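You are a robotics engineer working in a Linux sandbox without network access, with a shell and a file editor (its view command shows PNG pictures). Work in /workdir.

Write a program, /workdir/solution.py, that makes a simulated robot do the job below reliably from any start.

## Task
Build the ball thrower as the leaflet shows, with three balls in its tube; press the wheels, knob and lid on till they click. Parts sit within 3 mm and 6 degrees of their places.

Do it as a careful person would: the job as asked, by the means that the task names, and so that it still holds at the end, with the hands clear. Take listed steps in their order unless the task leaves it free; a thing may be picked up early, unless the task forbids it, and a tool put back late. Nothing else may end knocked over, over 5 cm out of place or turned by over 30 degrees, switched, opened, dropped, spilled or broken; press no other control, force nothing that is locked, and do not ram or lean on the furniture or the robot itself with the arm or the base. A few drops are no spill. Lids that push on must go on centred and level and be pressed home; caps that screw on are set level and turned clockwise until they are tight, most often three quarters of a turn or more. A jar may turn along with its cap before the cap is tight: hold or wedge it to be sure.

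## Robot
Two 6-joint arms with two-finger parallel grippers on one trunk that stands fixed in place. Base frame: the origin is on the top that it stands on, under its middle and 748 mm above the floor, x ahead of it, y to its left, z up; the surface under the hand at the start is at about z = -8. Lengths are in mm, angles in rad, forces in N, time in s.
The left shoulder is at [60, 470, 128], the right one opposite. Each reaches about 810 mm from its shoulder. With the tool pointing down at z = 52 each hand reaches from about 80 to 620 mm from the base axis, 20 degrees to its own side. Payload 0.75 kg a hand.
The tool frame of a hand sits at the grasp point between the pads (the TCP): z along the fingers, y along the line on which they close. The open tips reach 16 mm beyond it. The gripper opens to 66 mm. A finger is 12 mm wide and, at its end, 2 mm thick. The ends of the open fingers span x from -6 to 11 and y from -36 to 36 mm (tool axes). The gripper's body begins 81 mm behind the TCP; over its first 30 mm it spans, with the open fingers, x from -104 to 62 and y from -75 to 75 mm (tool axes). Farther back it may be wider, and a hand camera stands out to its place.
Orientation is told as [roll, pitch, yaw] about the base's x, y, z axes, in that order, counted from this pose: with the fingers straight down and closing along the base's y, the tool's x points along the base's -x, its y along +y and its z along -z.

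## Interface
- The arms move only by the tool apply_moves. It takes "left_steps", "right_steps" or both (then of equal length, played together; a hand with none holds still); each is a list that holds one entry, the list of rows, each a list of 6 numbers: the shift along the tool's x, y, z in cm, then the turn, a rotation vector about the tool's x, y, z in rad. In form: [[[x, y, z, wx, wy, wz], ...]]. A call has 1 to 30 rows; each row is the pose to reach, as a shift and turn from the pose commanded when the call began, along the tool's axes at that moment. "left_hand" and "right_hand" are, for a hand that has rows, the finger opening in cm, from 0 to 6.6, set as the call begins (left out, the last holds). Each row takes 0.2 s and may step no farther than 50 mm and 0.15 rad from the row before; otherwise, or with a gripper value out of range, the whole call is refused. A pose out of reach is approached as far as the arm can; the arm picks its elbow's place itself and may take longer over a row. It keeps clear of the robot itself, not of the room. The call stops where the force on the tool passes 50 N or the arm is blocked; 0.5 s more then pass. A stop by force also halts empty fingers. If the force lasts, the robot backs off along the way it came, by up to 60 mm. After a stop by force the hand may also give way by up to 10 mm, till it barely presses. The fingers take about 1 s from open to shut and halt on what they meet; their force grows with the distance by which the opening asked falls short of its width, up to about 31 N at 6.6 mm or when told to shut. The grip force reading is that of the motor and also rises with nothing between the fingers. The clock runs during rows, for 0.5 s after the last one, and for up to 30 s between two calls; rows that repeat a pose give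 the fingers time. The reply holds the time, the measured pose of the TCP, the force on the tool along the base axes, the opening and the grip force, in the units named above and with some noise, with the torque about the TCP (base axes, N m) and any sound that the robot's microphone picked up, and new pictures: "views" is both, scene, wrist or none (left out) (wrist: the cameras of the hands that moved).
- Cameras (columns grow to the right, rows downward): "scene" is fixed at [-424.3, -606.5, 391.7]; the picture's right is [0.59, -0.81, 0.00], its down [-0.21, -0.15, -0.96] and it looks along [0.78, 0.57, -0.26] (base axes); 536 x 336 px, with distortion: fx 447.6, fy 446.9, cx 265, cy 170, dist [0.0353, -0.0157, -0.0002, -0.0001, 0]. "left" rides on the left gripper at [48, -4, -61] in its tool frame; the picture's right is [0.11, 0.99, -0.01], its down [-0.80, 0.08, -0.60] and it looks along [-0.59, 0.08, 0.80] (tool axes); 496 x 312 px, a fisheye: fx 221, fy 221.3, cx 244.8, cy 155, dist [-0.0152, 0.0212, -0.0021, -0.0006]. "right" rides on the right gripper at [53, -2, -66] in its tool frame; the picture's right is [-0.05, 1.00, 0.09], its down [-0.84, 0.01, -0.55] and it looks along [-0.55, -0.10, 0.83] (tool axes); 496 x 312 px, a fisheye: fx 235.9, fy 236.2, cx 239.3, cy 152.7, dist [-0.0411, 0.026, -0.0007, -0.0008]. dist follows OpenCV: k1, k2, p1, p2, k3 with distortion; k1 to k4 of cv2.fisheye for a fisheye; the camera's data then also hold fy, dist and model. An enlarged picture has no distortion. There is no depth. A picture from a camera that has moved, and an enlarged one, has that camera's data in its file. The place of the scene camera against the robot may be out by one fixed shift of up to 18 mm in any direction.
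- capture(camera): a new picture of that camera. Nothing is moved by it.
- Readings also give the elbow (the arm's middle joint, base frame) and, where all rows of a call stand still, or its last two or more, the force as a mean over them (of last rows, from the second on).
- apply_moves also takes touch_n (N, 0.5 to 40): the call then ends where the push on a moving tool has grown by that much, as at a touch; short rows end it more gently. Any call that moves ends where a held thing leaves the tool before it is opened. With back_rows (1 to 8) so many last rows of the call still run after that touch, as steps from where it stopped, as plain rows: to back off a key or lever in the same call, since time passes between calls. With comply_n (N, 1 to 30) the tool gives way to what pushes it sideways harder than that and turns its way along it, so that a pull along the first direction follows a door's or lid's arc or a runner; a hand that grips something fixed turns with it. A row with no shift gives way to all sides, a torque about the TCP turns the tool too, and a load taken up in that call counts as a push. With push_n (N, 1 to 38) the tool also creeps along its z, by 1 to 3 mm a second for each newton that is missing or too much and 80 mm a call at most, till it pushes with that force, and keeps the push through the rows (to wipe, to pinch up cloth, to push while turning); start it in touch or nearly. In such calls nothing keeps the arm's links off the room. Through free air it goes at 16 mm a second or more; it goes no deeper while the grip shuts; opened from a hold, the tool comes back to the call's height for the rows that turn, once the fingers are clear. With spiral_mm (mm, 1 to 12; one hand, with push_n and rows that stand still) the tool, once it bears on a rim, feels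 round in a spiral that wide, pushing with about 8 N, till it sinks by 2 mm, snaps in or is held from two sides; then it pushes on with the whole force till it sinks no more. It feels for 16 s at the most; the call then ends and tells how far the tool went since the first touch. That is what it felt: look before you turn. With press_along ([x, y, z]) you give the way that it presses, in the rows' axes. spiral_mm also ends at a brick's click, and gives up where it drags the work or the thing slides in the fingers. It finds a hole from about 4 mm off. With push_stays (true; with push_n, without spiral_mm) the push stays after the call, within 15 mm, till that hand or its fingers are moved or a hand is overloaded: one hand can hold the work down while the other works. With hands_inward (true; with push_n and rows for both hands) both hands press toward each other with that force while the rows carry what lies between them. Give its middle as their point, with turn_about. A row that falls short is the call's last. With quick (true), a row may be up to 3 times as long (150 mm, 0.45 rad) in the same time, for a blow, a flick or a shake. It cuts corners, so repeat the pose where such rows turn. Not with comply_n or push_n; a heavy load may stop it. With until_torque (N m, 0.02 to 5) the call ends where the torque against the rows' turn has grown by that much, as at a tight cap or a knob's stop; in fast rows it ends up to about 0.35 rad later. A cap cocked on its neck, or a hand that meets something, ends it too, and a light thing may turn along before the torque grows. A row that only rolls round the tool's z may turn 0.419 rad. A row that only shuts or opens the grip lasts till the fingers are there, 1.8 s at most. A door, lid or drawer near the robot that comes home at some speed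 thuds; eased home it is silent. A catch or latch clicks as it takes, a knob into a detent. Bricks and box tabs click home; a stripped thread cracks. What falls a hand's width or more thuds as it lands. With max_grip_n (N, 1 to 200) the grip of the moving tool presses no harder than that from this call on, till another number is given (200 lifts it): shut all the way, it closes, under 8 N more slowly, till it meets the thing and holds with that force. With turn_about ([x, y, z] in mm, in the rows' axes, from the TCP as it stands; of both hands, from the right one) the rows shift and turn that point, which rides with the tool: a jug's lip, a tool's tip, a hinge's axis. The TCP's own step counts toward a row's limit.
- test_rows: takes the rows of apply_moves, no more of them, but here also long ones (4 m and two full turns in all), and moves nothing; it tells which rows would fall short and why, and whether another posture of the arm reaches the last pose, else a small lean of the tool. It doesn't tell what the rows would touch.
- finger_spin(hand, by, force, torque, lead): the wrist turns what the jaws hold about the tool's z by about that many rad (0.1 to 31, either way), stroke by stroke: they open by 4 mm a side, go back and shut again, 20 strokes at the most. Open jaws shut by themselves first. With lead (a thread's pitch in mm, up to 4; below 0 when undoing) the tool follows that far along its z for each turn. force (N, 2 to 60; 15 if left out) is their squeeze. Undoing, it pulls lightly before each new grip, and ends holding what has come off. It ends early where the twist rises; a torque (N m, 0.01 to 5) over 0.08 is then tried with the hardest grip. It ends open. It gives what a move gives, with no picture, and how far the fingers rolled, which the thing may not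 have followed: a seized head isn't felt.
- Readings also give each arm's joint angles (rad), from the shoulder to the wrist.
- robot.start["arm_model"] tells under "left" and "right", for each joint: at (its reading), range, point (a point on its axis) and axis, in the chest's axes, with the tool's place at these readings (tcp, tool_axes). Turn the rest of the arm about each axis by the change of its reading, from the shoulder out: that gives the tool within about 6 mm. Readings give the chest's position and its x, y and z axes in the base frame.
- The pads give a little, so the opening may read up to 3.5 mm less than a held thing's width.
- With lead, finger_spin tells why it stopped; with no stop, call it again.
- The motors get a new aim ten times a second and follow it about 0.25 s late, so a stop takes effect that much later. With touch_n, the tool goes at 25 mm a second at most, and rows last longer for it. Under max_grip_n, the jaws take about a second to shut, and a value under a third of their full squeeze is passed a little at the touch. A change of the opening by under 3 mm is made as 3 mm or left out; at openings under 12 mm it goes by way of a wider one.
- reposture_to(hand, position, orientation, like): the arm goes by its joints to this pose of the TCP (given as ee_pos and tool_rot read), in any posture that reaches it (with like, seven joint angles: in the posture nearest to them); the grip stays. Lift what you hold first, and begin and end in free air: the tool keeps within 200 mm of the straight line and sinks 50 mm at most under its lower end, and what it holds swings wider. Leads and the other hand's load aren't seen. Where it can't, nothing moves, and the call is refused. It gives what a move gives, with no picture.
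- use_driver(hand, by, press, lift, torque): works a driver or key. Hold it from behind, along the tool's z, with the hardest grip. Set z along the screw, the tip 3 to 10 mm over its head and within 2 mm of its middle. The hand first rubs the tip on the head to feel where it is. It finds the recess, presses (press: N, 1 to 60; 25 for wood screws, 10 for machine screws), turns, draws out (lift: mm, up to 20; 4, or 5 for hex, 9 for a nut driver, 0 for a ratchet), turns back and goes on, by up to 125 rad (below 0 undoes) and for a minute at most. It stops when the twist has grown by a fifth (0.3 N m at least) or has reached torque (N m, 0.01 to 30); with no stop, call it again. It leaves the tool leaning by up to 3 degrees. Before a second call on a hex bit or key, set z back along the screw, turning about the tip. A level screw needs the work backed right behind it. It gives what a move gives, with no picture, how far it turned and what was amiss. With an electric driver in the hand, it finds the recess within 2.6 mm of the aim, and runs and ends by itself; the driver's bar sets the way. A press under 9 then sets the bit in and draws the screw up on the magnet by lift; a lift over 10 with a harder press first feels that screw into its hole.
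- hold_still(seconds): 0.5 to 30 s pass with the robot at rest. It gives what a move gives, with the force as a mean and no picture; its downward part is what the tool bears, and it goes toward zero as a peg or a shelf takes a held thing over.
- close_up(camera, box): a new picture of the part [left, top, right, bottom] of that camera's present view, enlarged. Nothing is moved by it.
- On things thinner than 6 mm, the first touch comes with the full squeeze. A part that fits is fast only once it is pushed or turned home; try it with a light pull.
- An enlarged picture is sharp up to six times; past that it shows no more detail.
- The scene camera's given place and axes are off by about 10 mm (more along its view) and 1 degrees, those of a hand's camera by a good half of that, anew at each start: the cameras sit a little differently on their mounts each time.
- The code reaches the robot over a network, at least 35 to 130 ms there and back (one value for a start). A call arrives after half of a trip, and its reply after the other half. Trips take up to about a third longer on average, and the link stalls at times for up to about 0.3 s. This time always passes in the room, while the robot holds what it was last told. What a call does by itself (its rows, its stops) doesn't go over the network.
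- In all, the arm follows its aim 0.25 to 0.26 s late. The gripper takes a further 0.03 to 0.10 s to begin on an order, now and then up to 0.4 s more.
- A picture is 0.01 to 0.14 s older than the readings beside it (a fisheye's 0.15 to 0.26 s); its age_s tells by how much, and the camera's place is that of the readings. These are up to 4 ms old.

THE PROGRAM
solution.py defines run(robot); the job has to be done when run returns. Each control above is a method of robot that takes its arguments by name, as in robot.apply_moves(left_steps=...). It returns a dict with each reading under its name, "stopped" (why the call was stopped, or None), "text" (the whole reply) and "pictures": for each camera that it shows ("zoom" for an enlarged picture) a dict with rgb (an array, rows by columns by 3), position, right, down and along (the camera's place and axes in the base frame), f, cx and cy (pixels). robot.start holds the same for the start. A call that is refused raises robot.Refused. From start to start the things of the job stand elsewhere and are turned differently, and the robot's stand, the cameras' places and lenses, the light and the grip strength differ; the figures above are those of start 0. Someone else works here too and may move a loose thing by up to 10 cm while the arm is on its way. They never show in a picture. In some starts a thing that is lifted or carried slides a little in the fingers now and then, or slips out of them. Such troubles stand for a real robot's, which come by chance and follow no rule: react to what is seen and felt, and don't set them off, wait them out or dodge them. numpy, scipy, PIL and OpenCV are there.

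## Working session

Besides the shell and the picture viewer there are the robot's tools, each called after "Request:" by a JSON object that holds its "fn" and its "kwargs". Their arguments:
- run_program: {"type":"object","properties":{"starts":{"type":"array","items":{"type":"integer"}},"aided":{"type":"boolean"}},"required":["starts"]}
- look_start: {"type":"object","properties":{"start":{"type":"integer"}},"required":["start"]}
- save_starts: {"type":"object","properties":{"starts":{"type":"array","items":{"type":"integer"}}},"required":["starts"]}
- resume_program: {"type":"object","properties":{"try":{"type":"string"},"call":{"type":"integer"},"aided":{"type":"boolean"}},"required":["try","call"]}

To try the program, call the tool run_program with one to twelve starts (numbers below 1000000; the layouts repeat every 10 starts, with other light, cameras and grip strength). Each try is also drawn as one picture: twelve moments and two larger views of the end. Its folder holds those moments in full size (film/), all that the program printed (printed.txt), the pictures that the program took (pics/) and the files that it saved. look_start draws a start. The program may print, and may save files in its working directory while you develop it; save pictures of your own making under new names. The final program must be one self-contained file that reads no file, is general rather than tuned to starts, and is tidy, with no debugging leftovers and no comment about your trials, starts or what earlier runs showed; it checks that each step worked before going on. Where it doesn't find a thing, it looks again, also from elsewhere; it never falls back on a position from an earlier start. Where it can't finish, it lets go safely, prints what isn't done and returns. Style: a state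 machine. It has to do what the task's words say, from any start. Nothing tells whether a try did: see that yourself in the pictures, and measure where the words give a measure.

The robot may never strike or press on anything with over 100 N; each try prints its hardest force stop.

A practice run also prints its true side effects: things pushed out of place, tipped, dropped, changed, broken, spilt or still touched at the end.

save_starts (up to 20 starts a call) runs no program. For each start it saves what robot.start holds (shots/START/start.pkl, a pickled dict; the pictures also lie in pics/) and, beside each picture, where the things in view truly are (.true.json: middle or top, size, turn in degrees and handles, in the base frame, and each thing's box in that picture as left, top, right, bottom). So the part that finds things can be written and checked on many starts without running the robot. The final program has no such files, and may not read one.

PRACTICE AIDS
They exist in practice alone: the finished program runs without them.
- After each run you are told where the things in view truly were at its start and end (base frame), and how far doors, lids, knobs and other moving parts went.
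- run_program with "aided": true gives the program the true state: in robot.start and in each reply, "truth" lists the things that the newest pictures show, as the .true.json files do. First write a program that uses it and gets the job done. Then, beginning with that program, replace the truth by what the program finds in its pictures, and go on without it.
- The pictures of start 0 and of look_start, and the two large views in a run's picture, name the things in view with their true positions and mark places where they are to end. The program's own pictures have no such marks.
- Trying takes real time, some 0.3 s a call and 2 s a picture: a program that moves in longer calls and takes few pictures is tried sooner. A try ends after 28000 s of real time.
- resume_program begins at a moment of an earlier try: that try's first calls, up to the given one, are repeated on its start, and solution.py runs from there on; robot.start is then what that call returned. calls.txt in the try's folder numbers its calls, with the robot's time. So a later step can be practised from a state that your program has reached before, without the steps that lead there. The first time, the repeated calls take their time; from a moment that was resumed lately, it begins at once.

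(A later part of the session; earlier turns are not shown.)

```bash
cd /workdir && wc -l src/*.py && cat src/a_geom.py
```

```text
  269 src/a_geom.py
  175 src/b_vision.py
  126 src/c_kit.py
  157 src/d_kin.py
  129 src/e_arm.py
  194 src/f_find.py
  133 src/g_plan.py
  128 src/h_bench.py
  255 src/i_job.py
 1566 total
"""Builds the ball thrower of the leaflet with two arms, guided by the hand cameras."""
import functools
import itertools

import cv2
import numpy as np
from scipy.optimize import least_squares
from scipy.spatial import ConvexHull

# ---------------------------------------------------------------- poses (4 x 4, mm and rad)

UP = np.array([0.0, 0.0, 1.0])


def turn(vector):
    return cv2.Rodrigues(np.asarray(vector, float))[0]


def turn_vector(rotation):
    axis = 0.5 * (rotation - rotation.T)[[2, 0, 1], [1, 2, 0]]
    if np.trace(rotation) > 2.9999:
        return axis
    return cv2.Rodrigues(np.ascontiguousarray(rotation))[0].ravel()


def pose(position=(0, 0, 0), vector=(0, 0, 0)):
    result = np.eye(4)
    result[:3, :3] = turn(vector)
    result[:3, 3] = position
    return result


def flat_pose(x, y, z, yaw=0.0):
    return pose((x, y, z), (0, 0, yaw))


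def inverse(frame):
    result = np.eye(4)
    result[:3, :3] = frame[:3, :3].T
    result[:3, 3] = -frame[:3, :3].T @ frame[:3, 3]
    return result


def apply(frame, points):
    return np.asarray(points, float) @ frame[:3, :3].T + frame[:3, 3]


def nudged(frame, step):
    """The frame shifted by step[:3] and turned about its own origin by step[3:], in its parent's axes."""
    result = np.eye(4)
    result[:3, :3] = turn(step[3:]) @ frame[:3, :3]
    result[:3, 3] = frame[:3, 3] + step[:3]
    return result


def gap(goal, frame):
    """The step that nudges the frame onto the goal."""
    return np.r_[goal[:3, 3] - frame[:3, 3], turn_vector(goal[:3, :3] @ frame[:3, :3].T)]


def shifted(frame, shift):
    return nudged(frame, np.r_[shift, 0, 0, 0])


def raised(frame, height):
    return shifted(frame, UP * height)


def yaw_of(frame):
    return np.arctan2(frame[1, 0] - frame[0, 1], frame[0, 0] + frame[1, 1])


def tilt_of(frame):
    return np.arccos(np.clip(frame[2, 2], -1, 1))


def wrap(angle, period=2 * np.pi):
    return (angle + period / 2) % period - period / 2


def norm(vectors):
    return np.linalg.norm(vectors, axis=-1)


def unit(vectors):
    return vectors / np.maximum(norm(vectors)[..., None], 1e-9)


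# ---------------------------------------------------------------- solids

COLOURS = {
    "table": (150, 146, 135), "blue": (53, 94, 158), "black": (52, 52, 51), "white": (205, 204, 198),
    "green": (48, 124, 58), "red": (187, 60, 50), "orange": (195, 102, 33), "yellow": (205, 182, 44),
    "brown": (95, 58, 45), "steel": (115, 110, 101), "brass": (125, 98, 50), "finger": (40, 40, 38),
    "glass": (135, 135, 128), "ring": (70, 90, 125), "wood": (175, 138, 90), "mirror": (150, 135, 120),
}
PAINT = {name: index for index, name in enumerate(COLOURS)}
PALETTE = np.array(list(COLOURS.values()), float)
PALE = [PAINT[name] for name in ("table", "white", "yellow", "wood", "mirror")]
FAR = 1e5


class Hull:
    """A convex solid, given by its corners."""

    def __init__(self, corners, paint):
        self.corners = np.array(corners, float)
        self.paint = PAINT[paint]
        facets = ConvexHull(self.corners).equations
        same = np.abs(facets[:, None] - facets[None]).max(2) < 1e-5
        self.planes = facets[np.unique(same.argmax(1))]
        on = np.abs(self.corners @ self.planes[:, :3].T + self.planes[:, 3]) < 1e-4
        self.lines = np.argwhere(np.triu(on.astype(int) @ on.T, 1) >= 2)

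    def cast(self, eye, rays):
        slope = self.planes[:, :3] @ rays.T
        slope[slope == 0] = 1e-12
        reach = -(self.planes[:, :3] @ eye + self.planes[:, 3])[:, None] / slope
        enter = np.where(slope < 0, reach, -FAR)
        face, depth = enter.argmax(0), enter.max(0)
        hit = (depth < np.where(slope > 0, reach, FAR).min(0)) & (depth > 0)
        return np.where(hit, depth, FAR), np.full(len(rays), self.paint), self.planes[face, :3]

    def edges(self, eye, spacing):
        start, end = self.corners[self.lines[:, 0]], self.corners[self.lines[:, 1]]
        counts = np.floor(norm(end - start) / spacing + 0.3).astype(int)
        line = np.repeat(np.arange(len(counts)), counts)
        share = (np.arange(len(line)) - (np.cumsum(counts) - counts)[line] + 0.5) / counts[line]
        return start[line] + (end - start)[line] * share[:, None], unit(end - start)[line]

    def distance(self, points):
        return (points @ self.planes[:, :3].T + self.planes[:, 3]).max(-1)


class Lathe:
    """A solid of revolution about an upright axis; the profile runs (radius, height, paint of the next band)."""

    def __init__(self, profile, x=0.0, y=0.0):
        self.origin = np.array([x, y, 0.0])
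        self.rings = np.array([point[:2] for point in profile], float)
        self.paints = [PAINT[point[2]] for point in profile[:-1]]

    def cast(self, eye, rays):
        eye = eye - self.origin
        depth, paint = np.full(len(rays), FAR), np.zeros(len(rays), int)
        lean = np.zeros((len(rays), 2))
        down = np.where(rays[:, 2] == 0, 1e-12, rays[:, 2])
        flat, mixed, off = (rays[:, :2] ** 2).sum(1), rays[:, :2] @ eye[:2], eye[:2] @ eye[:2]
        for (r0, z0), (r1, z1), band in zip(self.rings, self.rings[1:], self.paints):
            if band == PAINT["glass"]:
                continue
            if z0 == z1:
                reach = (z0 - eye[2]) / down
                square = off + reach * (2 * mixed + reach * flat)
                found = [(reach, (square - r0 ** 2) * (square - r1 ** 2) <= 0)]
            else:
                flare = (r1 - r0) / (z1 - z0)
                radius = r0 + flare * (eye[2] - z0)
                a, b = flat - (flare * down) ** 2 + 1e-12, mixed - radius * flare * down
                square = b * b - a * (off - radius ** 2)
                found = []
                for sign in (-1, 1):
                    reach = (-b + sign * np.sqrt(np.abs(square))) / a
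                    height = eye[2] + reach * down
                    found.append((reach, (square > 0) & ((height - z0) * (height - z1) <= 0)))
            for reach, valid in found:
                nearer = valid & (reach > 0) & (reach < depth)
                depth[nearer], paint[nearer], lean[nearer] = reach[nearer], band, (z1 - z0, r0 - r1)
        outward = unit(eye[:2] + rays[:, :2] * depth[:, None])
        return depth, paint, unit(np.c_[outward * lean[:, :1], lean[:, 1]])

    def edges(self, eye, spacing):
        eye = eye - self.origin
        points, ways = [], []
        for radius, height in self.rings[self.rings[:, 0] > 0]:
            count = max(16, int(2 * np.pi * radius / spacing))
            angle = np.arange(count) * 2 * np.pi / count
            points.append(np.c_[radius * np.cos(angle), radius * np.sin(angle), np.full(count, height)])
            ways.append(np.c_[-np.sin(angle), np.cos(angle), np.zeros(count)])
        for (r0, z0), (r1, z1) in zip(self.rings, self.rings[1:]):
            count = int((z1 - z0) / spacing + 0.3)
            if r0 == r1 and count > 0 and norm(eye[:2]) > r0:
                for sign in (-1, 1):
                    angle = np.arctan2(eye[1], eye[0]) + sign * np.arccos(r0 / norm(eye[:2]))
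                    heights = z0 + (z1 - z0) * (np.arange(count) + 0.5) / count
                    points.append(np.outer(heights, UP) + (r0 * np.cos(angle), r0 * np.sin(angle), 0))
                    ways.append(np.tile(UP, (count, 1)))
        return np.vstack(points) + self.origin, np.vstack(ways)

    def distance(self, points):
        local = points - self.origin
        radius, height = norm(local[..., :2]), local[..., 2]
        return np.min([np.maximum(radius - max(r0, r1), np.maximum(z0 - height, height - z1))
                       for (r0, z0), (r1, z1) in zip(self.rings, self.rings[1:]) if z1 > z0], axis=0)


class Sphere:
    """A ball that rests on the origin."""

    def __init__(self, radius, paint):
        self.radius, self.middle, self.paint = radius, UP * radius, PAINT[paint]

    def cast(self, eye, rays):
        along = rays @ (self.middle - eye)
        square = along ** 2 - norm(self.middle - eye) ** 2 + self.radius ** 2
        depth = np.where((square > 0) & (along > 0), along - np.sqrt(np.abs(square)), FAR)
        return depth, np.full(len(rays), self.paint), unit(eye + rays * depth[:, None] - self.middle)

    def edges(self, eye, spacing):
        axis, share = unit(eye - self.middle), min(self.radius / norm(eye - self.middle), 0.99)
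        first = unit(np.cross(axis, (0.6, 0.8, 0.01)))
        angle = np.arange(0, 2 * np.pi, spacing / self.radius)[:, None]
        outward = first * np.cos(angle) + np.cross(axis, first) * np.sin(angle)
        rim = self.middle + self.radius * (axis * share + outward * np.sqrt(1 - share ** 2))
        return rim, np.cross(axis, outward)

    def distance(self, points):
        return norm(points - self.middle) - self.radius


def box(x, y, length, width, bottom, top, paint, bevel=0.0):
    half = np.array([length, width, top - bottom]) / 2
    insets = half - bevel * (1 - np.eye(3)) if bevel else [half]
    signs = itertools.product((-1, 1), repeat=3)
    return Hull([np.multiply(sign, inset) + (x, y, (top + bottom) / 2) for sign in signs for inset in insets], paint)


def fence(x, y, length, width, bottom, top, wall):
    """Four black walls round an opening of the given length and width."""
    return ([box(x + side * (length + wall) / 2, y, wall, width, bottom, top, "black") for side in (-1, 1)]
            + [box(x, y + side * (width + wall) / 2, length + 2 * wall, wall, bottom, top, "black") for side in (-1, 1)])


def collar(x, y, radius, bottom, top, wall):
    return Lathe([(radius + wall, bottom, "black"), (radius + wall, top, "black"), (radius, top, "black"),
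                  (radius, bottom)], x, y)


class Body:
    """Solids at a pose and scale."""

    def __init__(self, solids, frame=None, scale=1.0, creases=False):
        self.solids, self.frame, self.scale, self.creases = solids, frame, scale, bool(creases)

    def local(self, points):
        return apply(inverse(self.frame), points) / self.scale

    def world(self, points):
        return apply(self.frame, np.asarray(points, float) * self.scale)

    def distance(self, points):
        local = self.local(points)
        return np.min([solid.distance(local) for solid in self.solids], axis=0) * self.scale


def cast(bodies, eye, rays):
    """Depth, paint, surface normal and body number of what each unit ray meets first."""
    depth, paint = np.full(len(rays), FAR / 2), np.zeros(len(rays), int)
    normal, owner = np.tile(UP, (len(rays), 1)), np.full(len(rays), -1)
    for number, body in enumerate(bodies):
        local_eye, local_rays = body.local(eye), rays @ body.frame[:3, :3]
        for solid in body.solids:
            reach, paints, normals = solid.cast(local_eye, local_rays)
            nearer = reach * body.scale < depth
            depth[nearer], paint[nearer], owner[nearer] = reach[nearer] * body.scale, paints[nearer], number
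            normal[nearer] = normals[nearer] @ body.frame[:3, :3].T
    return depth, paint, normal, owner
```

```bash
cd /workdir && cat src/i_job.py
```

```text
# ---------------------------------------------------------------- the job, as a state machine

VIEWPOINTS = [(300, 470, -1.57), (170, 370, -0.8), (420, 370, -1.9), (290, 300, -1.3), (130, 230, -0.35),
              (380, 210, -2.1), (170, 90, -0.5), (300, 130, -1.4), (250, 60, 0.1)]
PATIENCE = 6


class Job:
    """Each state is a method that gives the next state, or raises Trouble."""

    def __init__(self, robot):
        self.robot = robot
        self.arms = [Arm(robot, hand) for hand in ("left", "right")]
        self.bench = Bench([arm.chain for arm in self.arms])
        self.todo, self.calibrated, self.stale, self.rounds, self.setbacks = leaflet_steps(), False, True, 0, 0
        self.arm = self.thing = self.hold = self.held = self.origin = self.place = self.turned = self.clicks = None

    def run(self):
        state = self.survey
        while state:
            try:
                state = state()
            except (Trouble, self.robot.Refused) as trouble:
                print("Trouble:", trouble)
                self.setbacks += 1
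                state = self.recover if self.setbacks < PATIENCE + 3 else None
        print("Not done: " + ", ".join(step.kind.name for step in self.todo) if self.todo else "The ball thrower is built.")

    # ---- helpers

    @property
    def step(self):
        return self.todo[0]

    def travel(self, arm, goal):
        points, load = hand_points(arm.opening), self.thing if arm is self.arm and self.held is not None else None
        if load:
            points = np.r_[points, apply(self.held, load.skin)]
        arm.move(*route(arm, goal, points, self.bench.obstacles(load)))

    def park(self, arm):
        goal = tool_pose((300, arm.side * 470, 250), -arm.side * np.pi / 2)
        if norm(gap(goal, arm.tool) * (1, 1, 1, 100, 100, 100)) > 30:
            self.travel(arm, goal)

    def viewpoints(self, arm):
        """Poses to look over the table from, other ones in each round and always well above the things."""
        aside = 40 * min(self.rounds, 1) * np.array([np.cos(2.4 * self.rounds), np.sin(2.4 * self.rounds)])
        for x, y, yaw in VIEWPOINTS:
            goal = tool_pose((x + aside[0], arm.side * (y + aside[1]), 250 if y > 150 else 215), arm.side * (yaw + aside[0] / 100))
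            while clearance(apply(goal, hand_points(WIDE)), self.bench.obstacles()) < 35 and goal[2, 3] < 340:
                goal = raised(goal, 20)
            if goal[2, 3] < 340:
                yield arm.chain.within_reach(goal)

    def holding(self):
        return abs(self.arm.opening + 2 - self.hold.width) < 5

    def inspect_load(self):
        """Looks at how the thing sits in the fingers."""
        arm, thing = self.arm, self.thing
        shot = arm.look()
        if not self.holding():
            raise Trouble(f"the {thing.kind.name} is not in the fingers")
        thing.frame, axes = arm.tool @ self.held, np.kron(np.eye(2), arm.tool[:3, :3])
        prior = axes @ stiffness((3, 1, 2), (0.005, 0.015, 0.001 if thing.kind.round else 0.015)) @ axes.T
        Fit([shot], thing, prior, self.bench.backdrop(thing), (12, 6, 3, 2))
        self.held = inverse(arm.tool) @ thing.frame
        return shot

    def sight_seat(self):
        """Where the held part has to go, as its own hand's camera sees it."""
        base = self.bench.sight(self.inspect_load())
        if not base:
            raise Trouble("the base is not where it was")
        seat = raised(base.frame @ pose(self.step.seat * base.scale) @ self.turned, self.step.fall * base.scale)
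        return flat_pose(*seat[:3, 3], yaw_of(self.thing.frame if self.thing.kind.round else seat))

    def work_down(self, goal, point, above):
        """Eases a part that has entered its socket down, with a little wiggling; tells whether it has reached its seat."""
        arm, play = self.arm, 3.5 if self.step.clicks else 2.0
        if above > play:
            seat = self.sight_seat()
            above = self.thing.frame[2, 3] - seat[2, 3]
            goal = raised(goal, arm.miss(goal, point)[2] - above)
        for attempt in range(12):
            if above < play:
                break
            wiggle = np.array([0.8 * np.cos(2.4 * attempt), 0.8 * np.sin(2.4 * attempt), 0, 0, 0, 0.006 * (-1) ** attempt])
            arm.sink(nudged(goal, min(attempt, 3) * wiggle), above - 5)
            above = arm.miss(goal, point)[2]
        return above < play + 1.5

    def let_go(self):
        arm, thing = self.arm, self.thing
        arm.move(arm.tool)
        thing.frame, self.held = arm.tool @ self.held, None
        arm.grip(self.hold.opening)
        arm.move(raised(arm.tool, self.finger_depth() + 12), stride=8)

    def finger_depth(self):
        thing = self.thing
        return apply(thing.frame, thing.skin)[:, 2].max() - apply(thing.frame @ self.hold.frame, TIPS)[2]

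    # ---- states

    def survey(self):
        bench, shots = self.bench, []
        for arm in self.arms:
            self.park(arm)
            arm.grip(WIDE)
        for arm in self.arms:
            if not self.calibrated:
                arm.chain.find_camera(self.robot.capture(camera=arm.hand)["pictures"][arm.hand], arm.opening)
            for goal in self.viewpoints(arm):
                self.travel(arm, goal)
                shots.append(arm.look())
            self.park(arm)
        self.rounds += 1
        if not (bench.relocate(shots) if self.calibrated else bench.calibrate(shots)):
            raise Trouble("the base was not found")
        self.calibrated, self.stale = True, False
        bench.find_parts(shots, [HOLDER] + [step.kind for step in self.todo])
        return self.choose

    def choose(self):
        if not self.todo or self.setbacks >= PATIENCE:
            return self.finish
        if self.stale:
            return self.survey
        kind = self.step.kind
        if all(thing.kind is not kind for thing in self.bench.loose):
            raise Trouble(f"no {kind.name} was found")
        cost, (leg, *later) = self.bench.plan(self.arms, self.step)
        if cost > HOPELESS:
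            raise Trouble(f"there is no way to bring the {kind.name} to its place")
        self.arm, self.hold, self.thing = self.arms[leg.choice[0]], leg.start.holds[leg.choice[1]], leg.start.thing
        self.thing.frame, goal = leg.start.frame(leg.choice), leg.goal.frame(leg.choice)
        self.place, self.turned = goal if later else None, flat_pose(0, 0, 0, yaw_of(goal) - yaw_of(self.bench.base.frame))
        return self.approach

    def approach(self):
        arm, thing, kind = self.arm, self.thing, self.thing.kind
        others = self.bench.backdrop(thing)
        self.park(next(other for other in self.arms if other is not arm))
        self.travel(arm, raised(thing.frame @ self.hold.frame, self.finger_depth() + 45))
        arm.grip(self.hold.opening, 2)
        for look in range(4):
            shot, before = arm.look(), thing.middle
            Fit([shot], thing, stiffness((8, 8, 1.5), (0.005, 0.005, 0.001 if kind.round else 0.1)), others, (14, 8, 4, 2))
            if agreement([shot], thing, others) < 0.7 * SURE[kind]:
                break
            if look and norm(thing.middle - before) < 2.5:
                return self.grasp
            arm.move(raised(thing.frame @ self.hold.frame, self.finger_depth() + 14))
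        raise Trouble(f"the {kind.name} is not where it was")

    def grasp(self):
        arm, thing = self.arm, self.thing
        goal, depth = thing.frame @ self.hold.frame, self.finger_depth()
        self.origin = thing.frame
        arm.shunned.append(goal)
        arm.hover(goal, PINCH, depth + 4)
        if arm.lower(goal, PINCH, depth, 0) > 4 and arm.lower(goal, PINCH, arm.miss(goal, PINCH)[2] - 6, 0) > 4:
            raise Trouble(f"the fingers did not get round the {thing.kind.name}")
        arm.grip(0, 7, max_grip_n=12 if thing.kind is BALL else 200)
        askew = gap(inverse(thing.frame @ self.hold.frame) @ arm.tool, np.eye(4)) * (1, 0, 1, 0, 1, 0)
        self.held, self.clicks = inverse(self.hold.frame @ pose(askew[:3], askew[3:])), arm.clicks
        arm.move(raised(arm.tool, 30), stride=12)
        self.inspect_load()
        arm.shunned.pop()
        return self.seat if self.place is None else self.set_down

    def set_down(self):
        arm, goal = self.arm, self.place @ inverse(self.held)
        self.travel(arm, raised(goal, 30))
        self.inspect_load()
        goal, point = self.place @ inverse(self.held), self.held[:3, 3]
        arm.hover(goal, point, 8)
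        arm.lower(goal, point, 4, -4)
        self.let_go()
        return self.choose

    def seat(self):
        arm, step, bench = self.arm, self.step, self.bench
        entry = step.entry * bench.scale
        self.travel(arm, raised(bench.seat(step) @ self.turned, step.fall * bench.scale + entry + 30) @ inverse(self.held))
        seat, search = self.sight_seat(), SocketSearch(step.kind, arm.tool)
        for _ in range(6):
            arm.move(raised(seat, entry + 12) @ inverse(self.held))
            seat = self.sight_seat()
            for peck in range(6):
                x, y, yaw = search.best()
                goal, point = nudged(seat, np.array([x, y, 0, 0, 0, yaw])) @ inverse(self.held), self.held[:3, 3]
                if peck:
                    arm.sink(goal, entry + 12, entry + 8, entry + 4)
                else:
                    arm.hover(goal, point, entry + 4)
                above = arm.lower(goal, point, entry, 0 if step.fall else -3)
                if above < entry - 3.5 and self.work_down(goal, point, above):
                    self.let_go()
                    return self.press if step.clicks else self.check
                search.rule_out(arm.miss(seat @ inverse(self.held), point)[[0, 1, 3]])
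                miss = arm.miss(goal, point)
                arm.sink(goal, entry + 4, entry + 12)
                arm.trim(point, 0.5 * miss)
        raise Trouble(f"the {step.kind.name} does not go in")

    def press(self):
        arm, kind = self.arm, self.step.kind
        if arm.clicks == self.clicks:
            arm.grip(0.45 * self.hold.width)
            goal = shifted(arm.tool, self.thing.world(UP * kind.size[2]) - apply(arm.tool, TIPS))
            arm.hover(goal, TIPS, 6)
            arm.lower(goal, TIPS, 2, -3)
            touch = arm.tool
            for force in range(10, 62, 5):
                arm.push(touch, TIPS, force)
                if arm.clicks > self.clicks or arm.load > 39:
                    break
            arm.push(touch, TIPS, 0)
        if arm.clicks == self.clicks:
            raise Trouble(f"the {kind.name} did not click")
        return self.check

    def check(self):
        arm, thing, step, bench = self.arm, self.thing, self.step, self.bench
        arm.move(raised(thing.frame @ self.hold.frame, self.finger_depth() + 25), **{arm.hand + "_hand": WIDE / 10})
        thing.frame = bench.seat(step) @ self.turned
        if not (step.clicks or bench.sits(arm.look(), step, thing)):
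            arm.move(raised(arm.tool, 25))
            if not bench.sits(arm.look(), step, thing):
                raise Trouble(f"the {step.kind.name} does not sit in its place")
        bench.loose.remove(thing)
        bench.fitted.append(self.todo.pop(0))
        self.setbacks = 0
        return self.choose

    def recover(self):
        arm, self.stale = self.arm, True
        if arm and arm.tool[2, 3] < 300:
            arm.move(arm.chain.within_reach(raised(arm.tool, 50)), stride=15)
        if self.held is not None and self.holding():
            self.place = self.origin
            return self.set_down
        self.held = None
        return self.choose

    def finish(self):
        for arm in self.arms:
            self.park(arm)


def run(robot):
    Job(robot).run()
```

```bash
cd /workdir && cat src/b_vision.py src/c_kit.py
```

```text
# ---------------------------------------------------------------- pictures and edge fitting

def tone(rgb):
    """Colour on a log scale, with brightness counting less than hue."""
    level = np.log(rgb + 14)
    return level - 0.6 * level.mean(-1, keepdims=True)


TONES = tone(PALETTE)


def sample(image, pixels):
    grid = pixels.reshape(-1, pixels.shape[-2], 2).astype(np.float32)
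    found = cv2.remap(image, grid, None, cv2.INTER_LINEAR, borderMode=cv2.BORDER_REPLICATE)
    return found.reshape(pixels.shape[:-1] + image.shape[2:])


class View:
    """A picture with its lens and the pose of its camera."""

    def __init__(self, picture, frame=None):
        self.rgb = np.asarray(picture["rgb"], np.float32)
        self.smooth = cv2.GaussianBlur(self.rgb, (0, 0), 0.7)
        self.focal = np.array([picture["f"], picture.get("fy", picture["f"])], float)
        self.fisheye = np.asarray(picture["dist"], float) if picture.get("model") == "fisheye" else None
        self.centre = np.array([picture["cx"], picture["cy"]], float) - (0.0 if self.fisheye is None else 0.5)
        self.size = np.array(self.rgb.shape[1::-1])
        self.told = np.eye(4)
        left, _, right = np.linalg.svd(np.array([picture["right"], picture["down"], picture["along"]], float).T)
        self.told[:3, :3], self.told[:3, 3] = left @ right, picture["position"]
        self.frame = self.told if frame is None else frame
        self.fingers = []

    @property
    def eye(self):
        return self.frame[:3, 3]

    def bent(self, angle):
        return angle * (1 + sum(k * angle ** (2 * n + 2) for n, k in enumerate(self.fisheye)))

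    def project(self, points):
        local = apply(inverse(self.frame), points)
        if self.fisheye is None:
            return local[..., :2] / np.maximum(local[..., 2:], 1e-3) * self.focal + self.centre
        angle = np.minimum(np.arctan2(norm(local[..., :2]), local[..., 2]), 1.6)
        return unit(local[..., :2]) * self.bent(angle)[..., None] * self.focal + self.centre

    def rays(self, pixels):
        flat = (np.asarray(pixels, float) - self.centre) / self.focal
        if self.fisheye is None:
            angle = np.arctan(norm(flat))
        else:
            angles = np.linspace(0, 1.5, 151)
            angle = np.interp(norm(flat), self.bent(angles), angles)
        local = np.concatenate([unit(flat) * np.sin(angle)[..., None], np.cos(angle)[..., None]], -1)
        return local @ self.frame[:3, :3].T

    def shows(self, pixels, margin=3.0):
        inside = ((pixels > margin) & (pixels < self.size - 1 - margin)).all(-1)
        if self.fisheye is None:
            return inside
        return inside & (norm(pixels - self.centre) < 0.485 * self.size[0] - margin)

    def colours(self, pixels):
        return sample(self.smooth, pixels)

    def tones(self):
        """The picture's tones, balanced so that its commonest pale colour is the table's."""
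        colours = self.smooth[::4, ::4].reshape(-1, 3)
        pale = colours[colours.min(1) >= 0.6 * np.percentile(colours.min(1), 95)]
        return tone(self.smooth * COLOURS["table"] / np.maximum(np.median(pale, 0), 1)).astype(np.float32)

    def likeness(self, paint):
        return np.clip(1 - norm(self.tones - TONES[paint]) / norm(TONES[paint] - TONES[0]), 0, 1).astype(np.float32)


class Outline:
    """Points on the edges of a body that a view should show, with the change of colour expected across each."""

    def __init__(self, view, body, others=(), density=5.0):
        self.view = view
        eye = view.eye
        spacing = density * max(norm(eye - body.frame[:3, 3]), 60) / view.focal[0] / body.scale
        edges = [solid.edges(body.local(eye), spacing) for solid in body.solids]
        local, ways = (np.vstack(column) for column in zip(*edges))
        points = body.world(local)
        pixels = view.project(points)
        index = np.flatnonzero(view.shows(pixels))
        points, pixels, ways = points[index], pixels[index], ways[index] @ body.frame[:3, :3].T
        aside = np.cross(ways, unit(points - eye))
        end_on = norm(aside) < 0.2
        aside = unit(aside) * 0.02
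        rays = unit(np.r_[points + aside, points - aside] - eye)
        depth, paint, normal, owner = (np.array(np.split(found, 2)) for found in cast([body, *others, *view.fingers], eye, rays))
        seen = (depth.min(0) > norm(points - eye) - 1.5) & (owner == 0).any(0) & ~end_on
        seen &= np.abs(depth - norm(points - eye)).min(0) < 1.5
        change = PALETTE[paint[0]] - PALETTE[paint[1]]
        faint = norm(change) < 40
        crease = ((normal[0] * normal[1]).sum(1) < 0.8) | (np.abs(depth[0] - depth[1]) > 4)
        shaded = ((paint == PAINT["white"]) & (normal[..., 2] < 0.5)).any(0) & (paint == PAINT["table"]).any(0)
        shiny = np.isin(paint, (PAINT["steel"], PAINT["mirror"])).any(0) & (paint != PAINT["black"]).all(0)
        seen &= ~faint | (crease & body.creases)
        seen &= (paint != PAINT["ring"]).all(0) | np.isin(paint, PALE).any(0)
        along = unit(view.project(points + ways * 0.1) - pixels)
        across = along[:, ::-1] * (1, -1)
        across *= np.sign(((view.project(points + aside) - pixels) * across).sum(1))[:, None]
        self.index, self.local, self.across = index[seen], local[index[seen]], across[seen]
        self.change, self.either = unit(change[seen]), (faint | shaded | shiny)[seen]
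        self.paint = paint[:, seen]

    def search(self, pixels, span):
        """Shift across each point to the picture's edge, and that edge's strength."""
        if not len(pixels):
            return np.zeros(0), np.zeros(0)
        steps = np.arange(-span - 2, span + 3.0)
        line = pixels[:, None] + self.across[:, None] * steps[:, None]
        along = (self.across[:, ::-1] * (1, -1))[:, None]
        profile = sum(self.view.colours(line + along * side) for side in (-1.3, 0, 1.3)) / 3
        slope = (profile[:, 2:] - profile[:, :-2]) / 2
        response = np.where(self.either[:, None], norm(slope), np.einsum("nsc,nc->ns", slope, self.change))
        before, here, after = response[:, :-2], response[:, 1:-1], response[:, 2:]
        peaks = np.where((here >= before) & (here > after) & self.view.shows(line[:, 2:-2], 1.0), here, 0)
        best = (np.sqrt(np.maximum(peaks, 0)) / (1 + (steps[2:-2] / span) ** 2)).argmax(1)
        row = np.arange(len(pixels))
        a, b, c = before[row, best], here[row, best], after[row, best]
        shift = steps[2:-2][best] + np.clip(0.5 * (a - c) / np.minimum(a - 2 * b + c, -1e-6), -0.5, 0.5)
        return shift, np.maximum(peaks[row, best], 0)


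def stiffness(shift, angle):
    """Information matrix of a pose that is known to these tolerances."""
    return np.diag(1 / np.r_[np.broadcast_to(shift, 3), np.broadcast_to(angle, 3)] ** 2)


class Fit:
    """Moves a body so that its edges lie on those of the pictures, held to its first pose by a prior."""

    def __init__(self, views, body, prior, others=(), spans=(10, 5, 3, 2), density=5.0, anchor=None):
        anchor = body.frame if anchor is None else anchor
        self.information, self.share, self.count, self.scatter = np.zeros((6, 6)), 0.0, 0, 9.0
        for span in spans:
            outlines = [Outline(view, body, others, density) for view in views]
            if sum(len(outline.local) for outline in outlines) < 8:
                break
            for _ in range(2):
                self.improve(outlines, body, prior, anchor, span)
        self.frame = body.frame

    def improve(self, outlines, body, prior, anchor, span):
        rows, shifts, strengths = [], [], []
        for outline in outlines:
            points = body.world(outline.local)
            pixels = outline.view.project(points)
            moved = outline.view.project(points[:, None] + 0.01 * np.eye(3)) - pixels[:, None]
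            slope = np.einsum("nkc,nc->nk", moved, outline.across) / 0.01
            rows.append(np.c_[slope, np.cross(points - body.frame[:3, 3], slope)])
            shift, strength = outline.search(pixels, span)
            shifts.append(shift)
            strengths.append(strength)
        rows, shifts, strengths = np.vstack(rows), np.concatenate(shifts), np.concatenate(strengths)
        trust = np.clip((strengths - 1.0) / 6.0, 0, 1)
        crowding = 1 / (1 + len(rows) / 150)
        step, width = np.zeros(6), max(0.7, 0.35 * span)
        for tolerance in (2 * width, width, width, width):
            weight = trust * crowding / (1 + ((shifts - rows @ step) / tolerance) ** 2) ** 2 / (0.7 * width) ** 2
            self.information = rows.T @ (rows * weight[:, None])
            step = np.linalg.solve(self.information + prior, rows.T @ (weight * shifts) + prior @ gap(anchor, body.frame))
        body.frame = nudged(body.frame, step)
        miss = np.abs(shifts - rows @ step)
        good = (miss < 1.2) & (strengths > 2.0)
        self.share, self.count = good.mean(), int(good.sum())
        self.scatter = np.sqrt(np.mean(miss[good] ** 2)) if good.any() else 9.0


# ---------------------------------------------------------------- the kit, at the scale of a 40 mm ball

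DECK = 30.0
LEAFLET_SLOPE = 0.566


def base_solids():
    signs = list(itertools.product((-1, 1), repeat=2))
    plate = Hull([(sx * (128.3 + r * np.cos(a)), sy * (93.2 + r * np.sin(a)), z) for sx, sy in signs
                  for a in (0, np.pi / 4, np.pi / 2) for z, r in ((2.4, 3), (5.5, 6.1), (26.9, 6.1), (DECK, 3))], "blue")
    outlet = Hull([(x, 20.9 * np.cos(a), 83.7 + 20.9 * np.sin(a)) for a in np.arange(20) * np.pi / 10
                   for x in (-58, -56.7)], "black")
    solids = [plate, outlet, box(-88, 0, 62, 62, 25, 108, "blue", 3.1), collar(-88, 0, 25.6, 108, 125, 4.35),
              Lathe([(22.8, 108, "mirror"), (22.8, 108.3, "mirror"), (0, 108.3)], -88, 0),
              box(-75, 66, 60, 28, 29, 30.3, "brown"),
              Lathe([(6.8, DECK, "steel"), (6.8, 33.5, "steel"), (3, 33.5, "steel"), (3, 44.6, "steel"), (0, 44.6)], -20, -68)]
    solids += fence(10, 0, 121, 35.1, DECK, 38.1, 3.2) + fence(100.7, 0, 35.6, 41, DECK, 38.4, 3.2)
    solids += fence(-90, -70, 49, 28.9, DECK, 39.7, 3.2)
    for side in (-1, 1):
        solids += fence(40, side * 87, 31, 9, DECK, 40.4, 3.2) + [collar(40, side * 47, 17.8, DECK, 47.2, 3.65)]
    return solids


BASE_BULK = [box(0, 0, 269, 198.6, 2, DECK, "blue"), box(-88, 0, 62, 62, DECK, 108, "blue"),
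             Lathe([(30, 108, "black"), (30, 125, "black"), (23, 125, "mirror"), (0, 125)], -88, 0)]


def finger_tips(opening):
    """The front part of both fingers in the tool's frame, as exactly as the camera sees it."""
    sections = ((16, (-3.2, 6.86), (0.5, 2.13)), (-30, (-18.68, 16.44), (4.47, 21.04)))
    return [Hull([(x, side * (opening / 2 + y), z) for z, xs, ys in sections for x in xs for y in ys], "finger")
            for side in (-1, 1)]


def finger_covers(opening):
    """Both fingers whole, a little too large: what they hide is never matched."""
    sections = ((17, (-5, 8), (-0.5, 3.5)), (-30, (-21, 18), (3, 22)), (-50, (-28, 24), (4, 24)), (-75, (-25, 25), (5, 23)))
    return [Hull([(x, side * (opening / 2 + y), z) for z, xs, ys in sections for x in xs for y in ys], "finger")
            for side in (-1, 1)]


def hand_points(opening):
    """Points over the outside of the hand, in the tool's frame."""
    fingers = [(x, side * (opening / 2 + y), z) for side in (-1, 1)
               for z, xs, ys in ((16, (-4, 7), (0, 3)), (2, (-8, 10), (1, 8)), (-14, (-13, 0, 13), (15,)),
                                 (-30, (-19, 0, 17), (21,)), (-50, (-28, 0, 24), (5, 24)))
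               for x in xs for y in ys]
    blocks = (((-22, 22), range(-75, 76, 25), (-72,)), ((42, 64), (-18, 18), (-60,)), ((-110, -85, -60), (-25, 0, 25), (-90,)),
              ((-110, -35, 62), (-35, 35), (-130,)), ((-35, 35), (-75, 75), (-105,)), ((-40, 40), (-40, 40), (-170, -220)))
    return np.array(fingers + [point for block in blocks for point in itertools.product(*block)], float)


def disc(radius, height, bevel, paint):
    return Lathe([(radius, 0, paint), (radius, height - bevel, paint), (radius - bevel, height, paint), (0, height)])


class Kind:
    """A kind of part. Each grip is a point to pinch and the yaws of the hand that suit it."""

    def __init__(self, name, size, symmetry, solids, grips, marks, creases=False):
        self.name, self.size, self.solids, self.grips = name, np.array(size, float), solids, grips
        self.marks, self.creases, paint = marks, creases, marks[0][0]
        self.round = symmetry == ROUND
        self.turns = np.array([flat_pose(0, 0, 0, 2 * np.pi * n / symmetry) for n in range(symmetry)])
        self.bulk = [disc(size[0] / 2, size[2], 1, paint) if self.round else box(0, 0, *size[:2], 0, size[2], paint)]


ROUND = 24
ALONG, ACROSS = (0.0,), (np.pi / 2,)
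CHUTE = Kind("chute", (120, 34, 38.5), 2,
             [Hull([(x, y, z) for x in (-60, 60) for y, z in ((0, 0), (side, 0), (side, 38.5), (0, 31.2))], "white")
              for side in (-17, 17)],
             [((x, 0, 22), ALONG) for x in (0, -20, 20)], [("white", 34, 34, 0)], creases=True)
MOTOR = Kind("motor", (35, 35, 60), ROUND,
             [Lathe([(17.3, 0, "steel"), (17.3, 20.3, "black"), (17.3, 34.8, "steel"), (17.3, 38.2, "steel"),
                     (15.8, 39.7, "steel"), (7.9, 39.7, "brass"), (7.9, 42.8, "brass"), (3.9, 42.8, "steel"),
                     (3.9, 60, "steel"), (0, 60)])],
             [((0, 0, 31), ALONG)], [("black", 28, 24, 14), ("brass", 42, 14, 0)], creases=True)
WHEEL = Kind("wheel", (56, 56, 18), ROUND,
             [Lathe([(26.1, 0, "green"), (28, 1.9, "green"), (28, 16.1, "green"), (26.1, 18, "green"),
                     (17, 18.2, "white"), (5.4, 18.2, "black"), (0, 18.2)])],
             [((0, 0, 10.5), ALONG)], [("green", 14, 20, 23)])
RAMP = Kind("ramp", (32, 39.5, 54), 1,
            [Hull([(x, y, z) for y in (-19.7, 19.7) for x, z in ((-16, 0), (16, 0), (16, 54.2), (12.2, 54), (-16, 30.8))],
                  "orange")],
            [((2, 0, 25), (0, np.pi)), ((0, 0, 20), (np.pi / 2, -np.pi / 2))], [("orange", 25, 50, 0)], creases=True)
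GUARD = Kind("guard", (30, 182, 87), 2,
             [box(0, 0, 30, 182, 80, 87, "red", 1.2)] + [box(0, y, 30, 8, 0, 81, "red", 1.2) for y in (-87, 87)],
             [((0, y, 78), ACROSS) for y in (0, -25, 25)], [("red", 84, 45, 0)])
KNOB = Kind("knob", (28, 28, 20), ROUND, [disc(14, 20, 1.8, "white")], [((0, 0, 11), ALONG)], [("white", 19, 28, 0)])
BATTERY = Kind("battery", (48, 28, 52), 2,
               [box(0, 0, 48, 28, 0, 52, "black", 2),
                Hull([(sx * x, sy * y, z) for sx in (-1, 1) for sy in (-1, 1) for x, y in ((24.2, 12.2), (22.2, 14.2))
                      for z in (36.5, 43.5)], "yellow")],
               [((0, 0, 34), ALONG + ACROSS)], [("black", 50, 40, 0), ("yellow", 40, 14, 20)])
TUBE = Kind("tube", (49, 49, 130), ROUND,
            [Lathe([(24.4, 21.5, "ring"), (24.4, 26, "glass"), (24.4, 104, "ring"), (24.4, 108.5)])],
            [((0, 0, 112), ALONG)], [("ring", 106, 5, 24.4), ("ring", 24, 5, 24.4)])
BALL = Kind("ball", (40, 40, 40), ROUND, [Sphere(20, "yellow")], [((0, 0, 20), ALONG)], [("yellow", 28, 40, 0)])
LID = Kind("lid", (57, 57, 18.3), ROUND, [disc(28.5, 18.3, 1.6, "blue")], [((0, 0, 10.5), ALONG)], [("blue", 14, 57, 0)])
HOLDER = Kind("holder", (210, 52, 14), 2, [box(0, 0, 198, 50, 0, 8, "wood")], [], [("wood", 8, 60, 0)])

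STAND = Body([disc(54, 55, 1, "steel"),
              Hull([(x + lean, y, z) for lean, z in ((0, 0), (-70, 450)) for x in (-60, 28) for y in (-28, 28)], "steel")]
             + [solid for y in (-470, 470)
                for solid in (box(10, y, 304, 204, -20, 2, "black"), box(15, y, 235, 146, 0, 68, "black"),
                              Lathe([(52, 0, "black"), (52, 150, "black"), (0, 150)], 60, y))], np.eye(4))


class Step:
    """One part to fit: its seat on the base, how far above it is let go, how far above that it first touches."""

    def __init__(self, kind, seat, entry, clicks=False, fall=0.0):
        self.kind, self.seat, self.entry, self.clicks, self.fall = kind, np.array(seat, float), entry, clicks, fall


def leaflet_steps():
    return ([Step(CHUTE, (10, 0, DECK), 8)]
            + [Step(MOTOR, (40, y, DECK), 17) for y in (47, -47)]
            + [Step(WHEEL, (40, y, 73.3), 16.5, clicks=True) for y in (47, -47)]
            + [Step(RAMP, (101.3, 0, DECK), 8.5), Step(GUARD, (40, 0, DECK), 10.5),
               Step(KNOB, (-20, -68, 33.5), 11, clicks=True), Step(BATTERY, (-90, -70, DECK), 10), Step(TUBE, (-88, 0, 108), 17)]
            + [Step(BALL, (-88, 0, z), 6, fall=233 - z) for z in (108, 148, 188)]
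            + [Step(LID, (-88, 0, 223), 15, clicks=True)])
```

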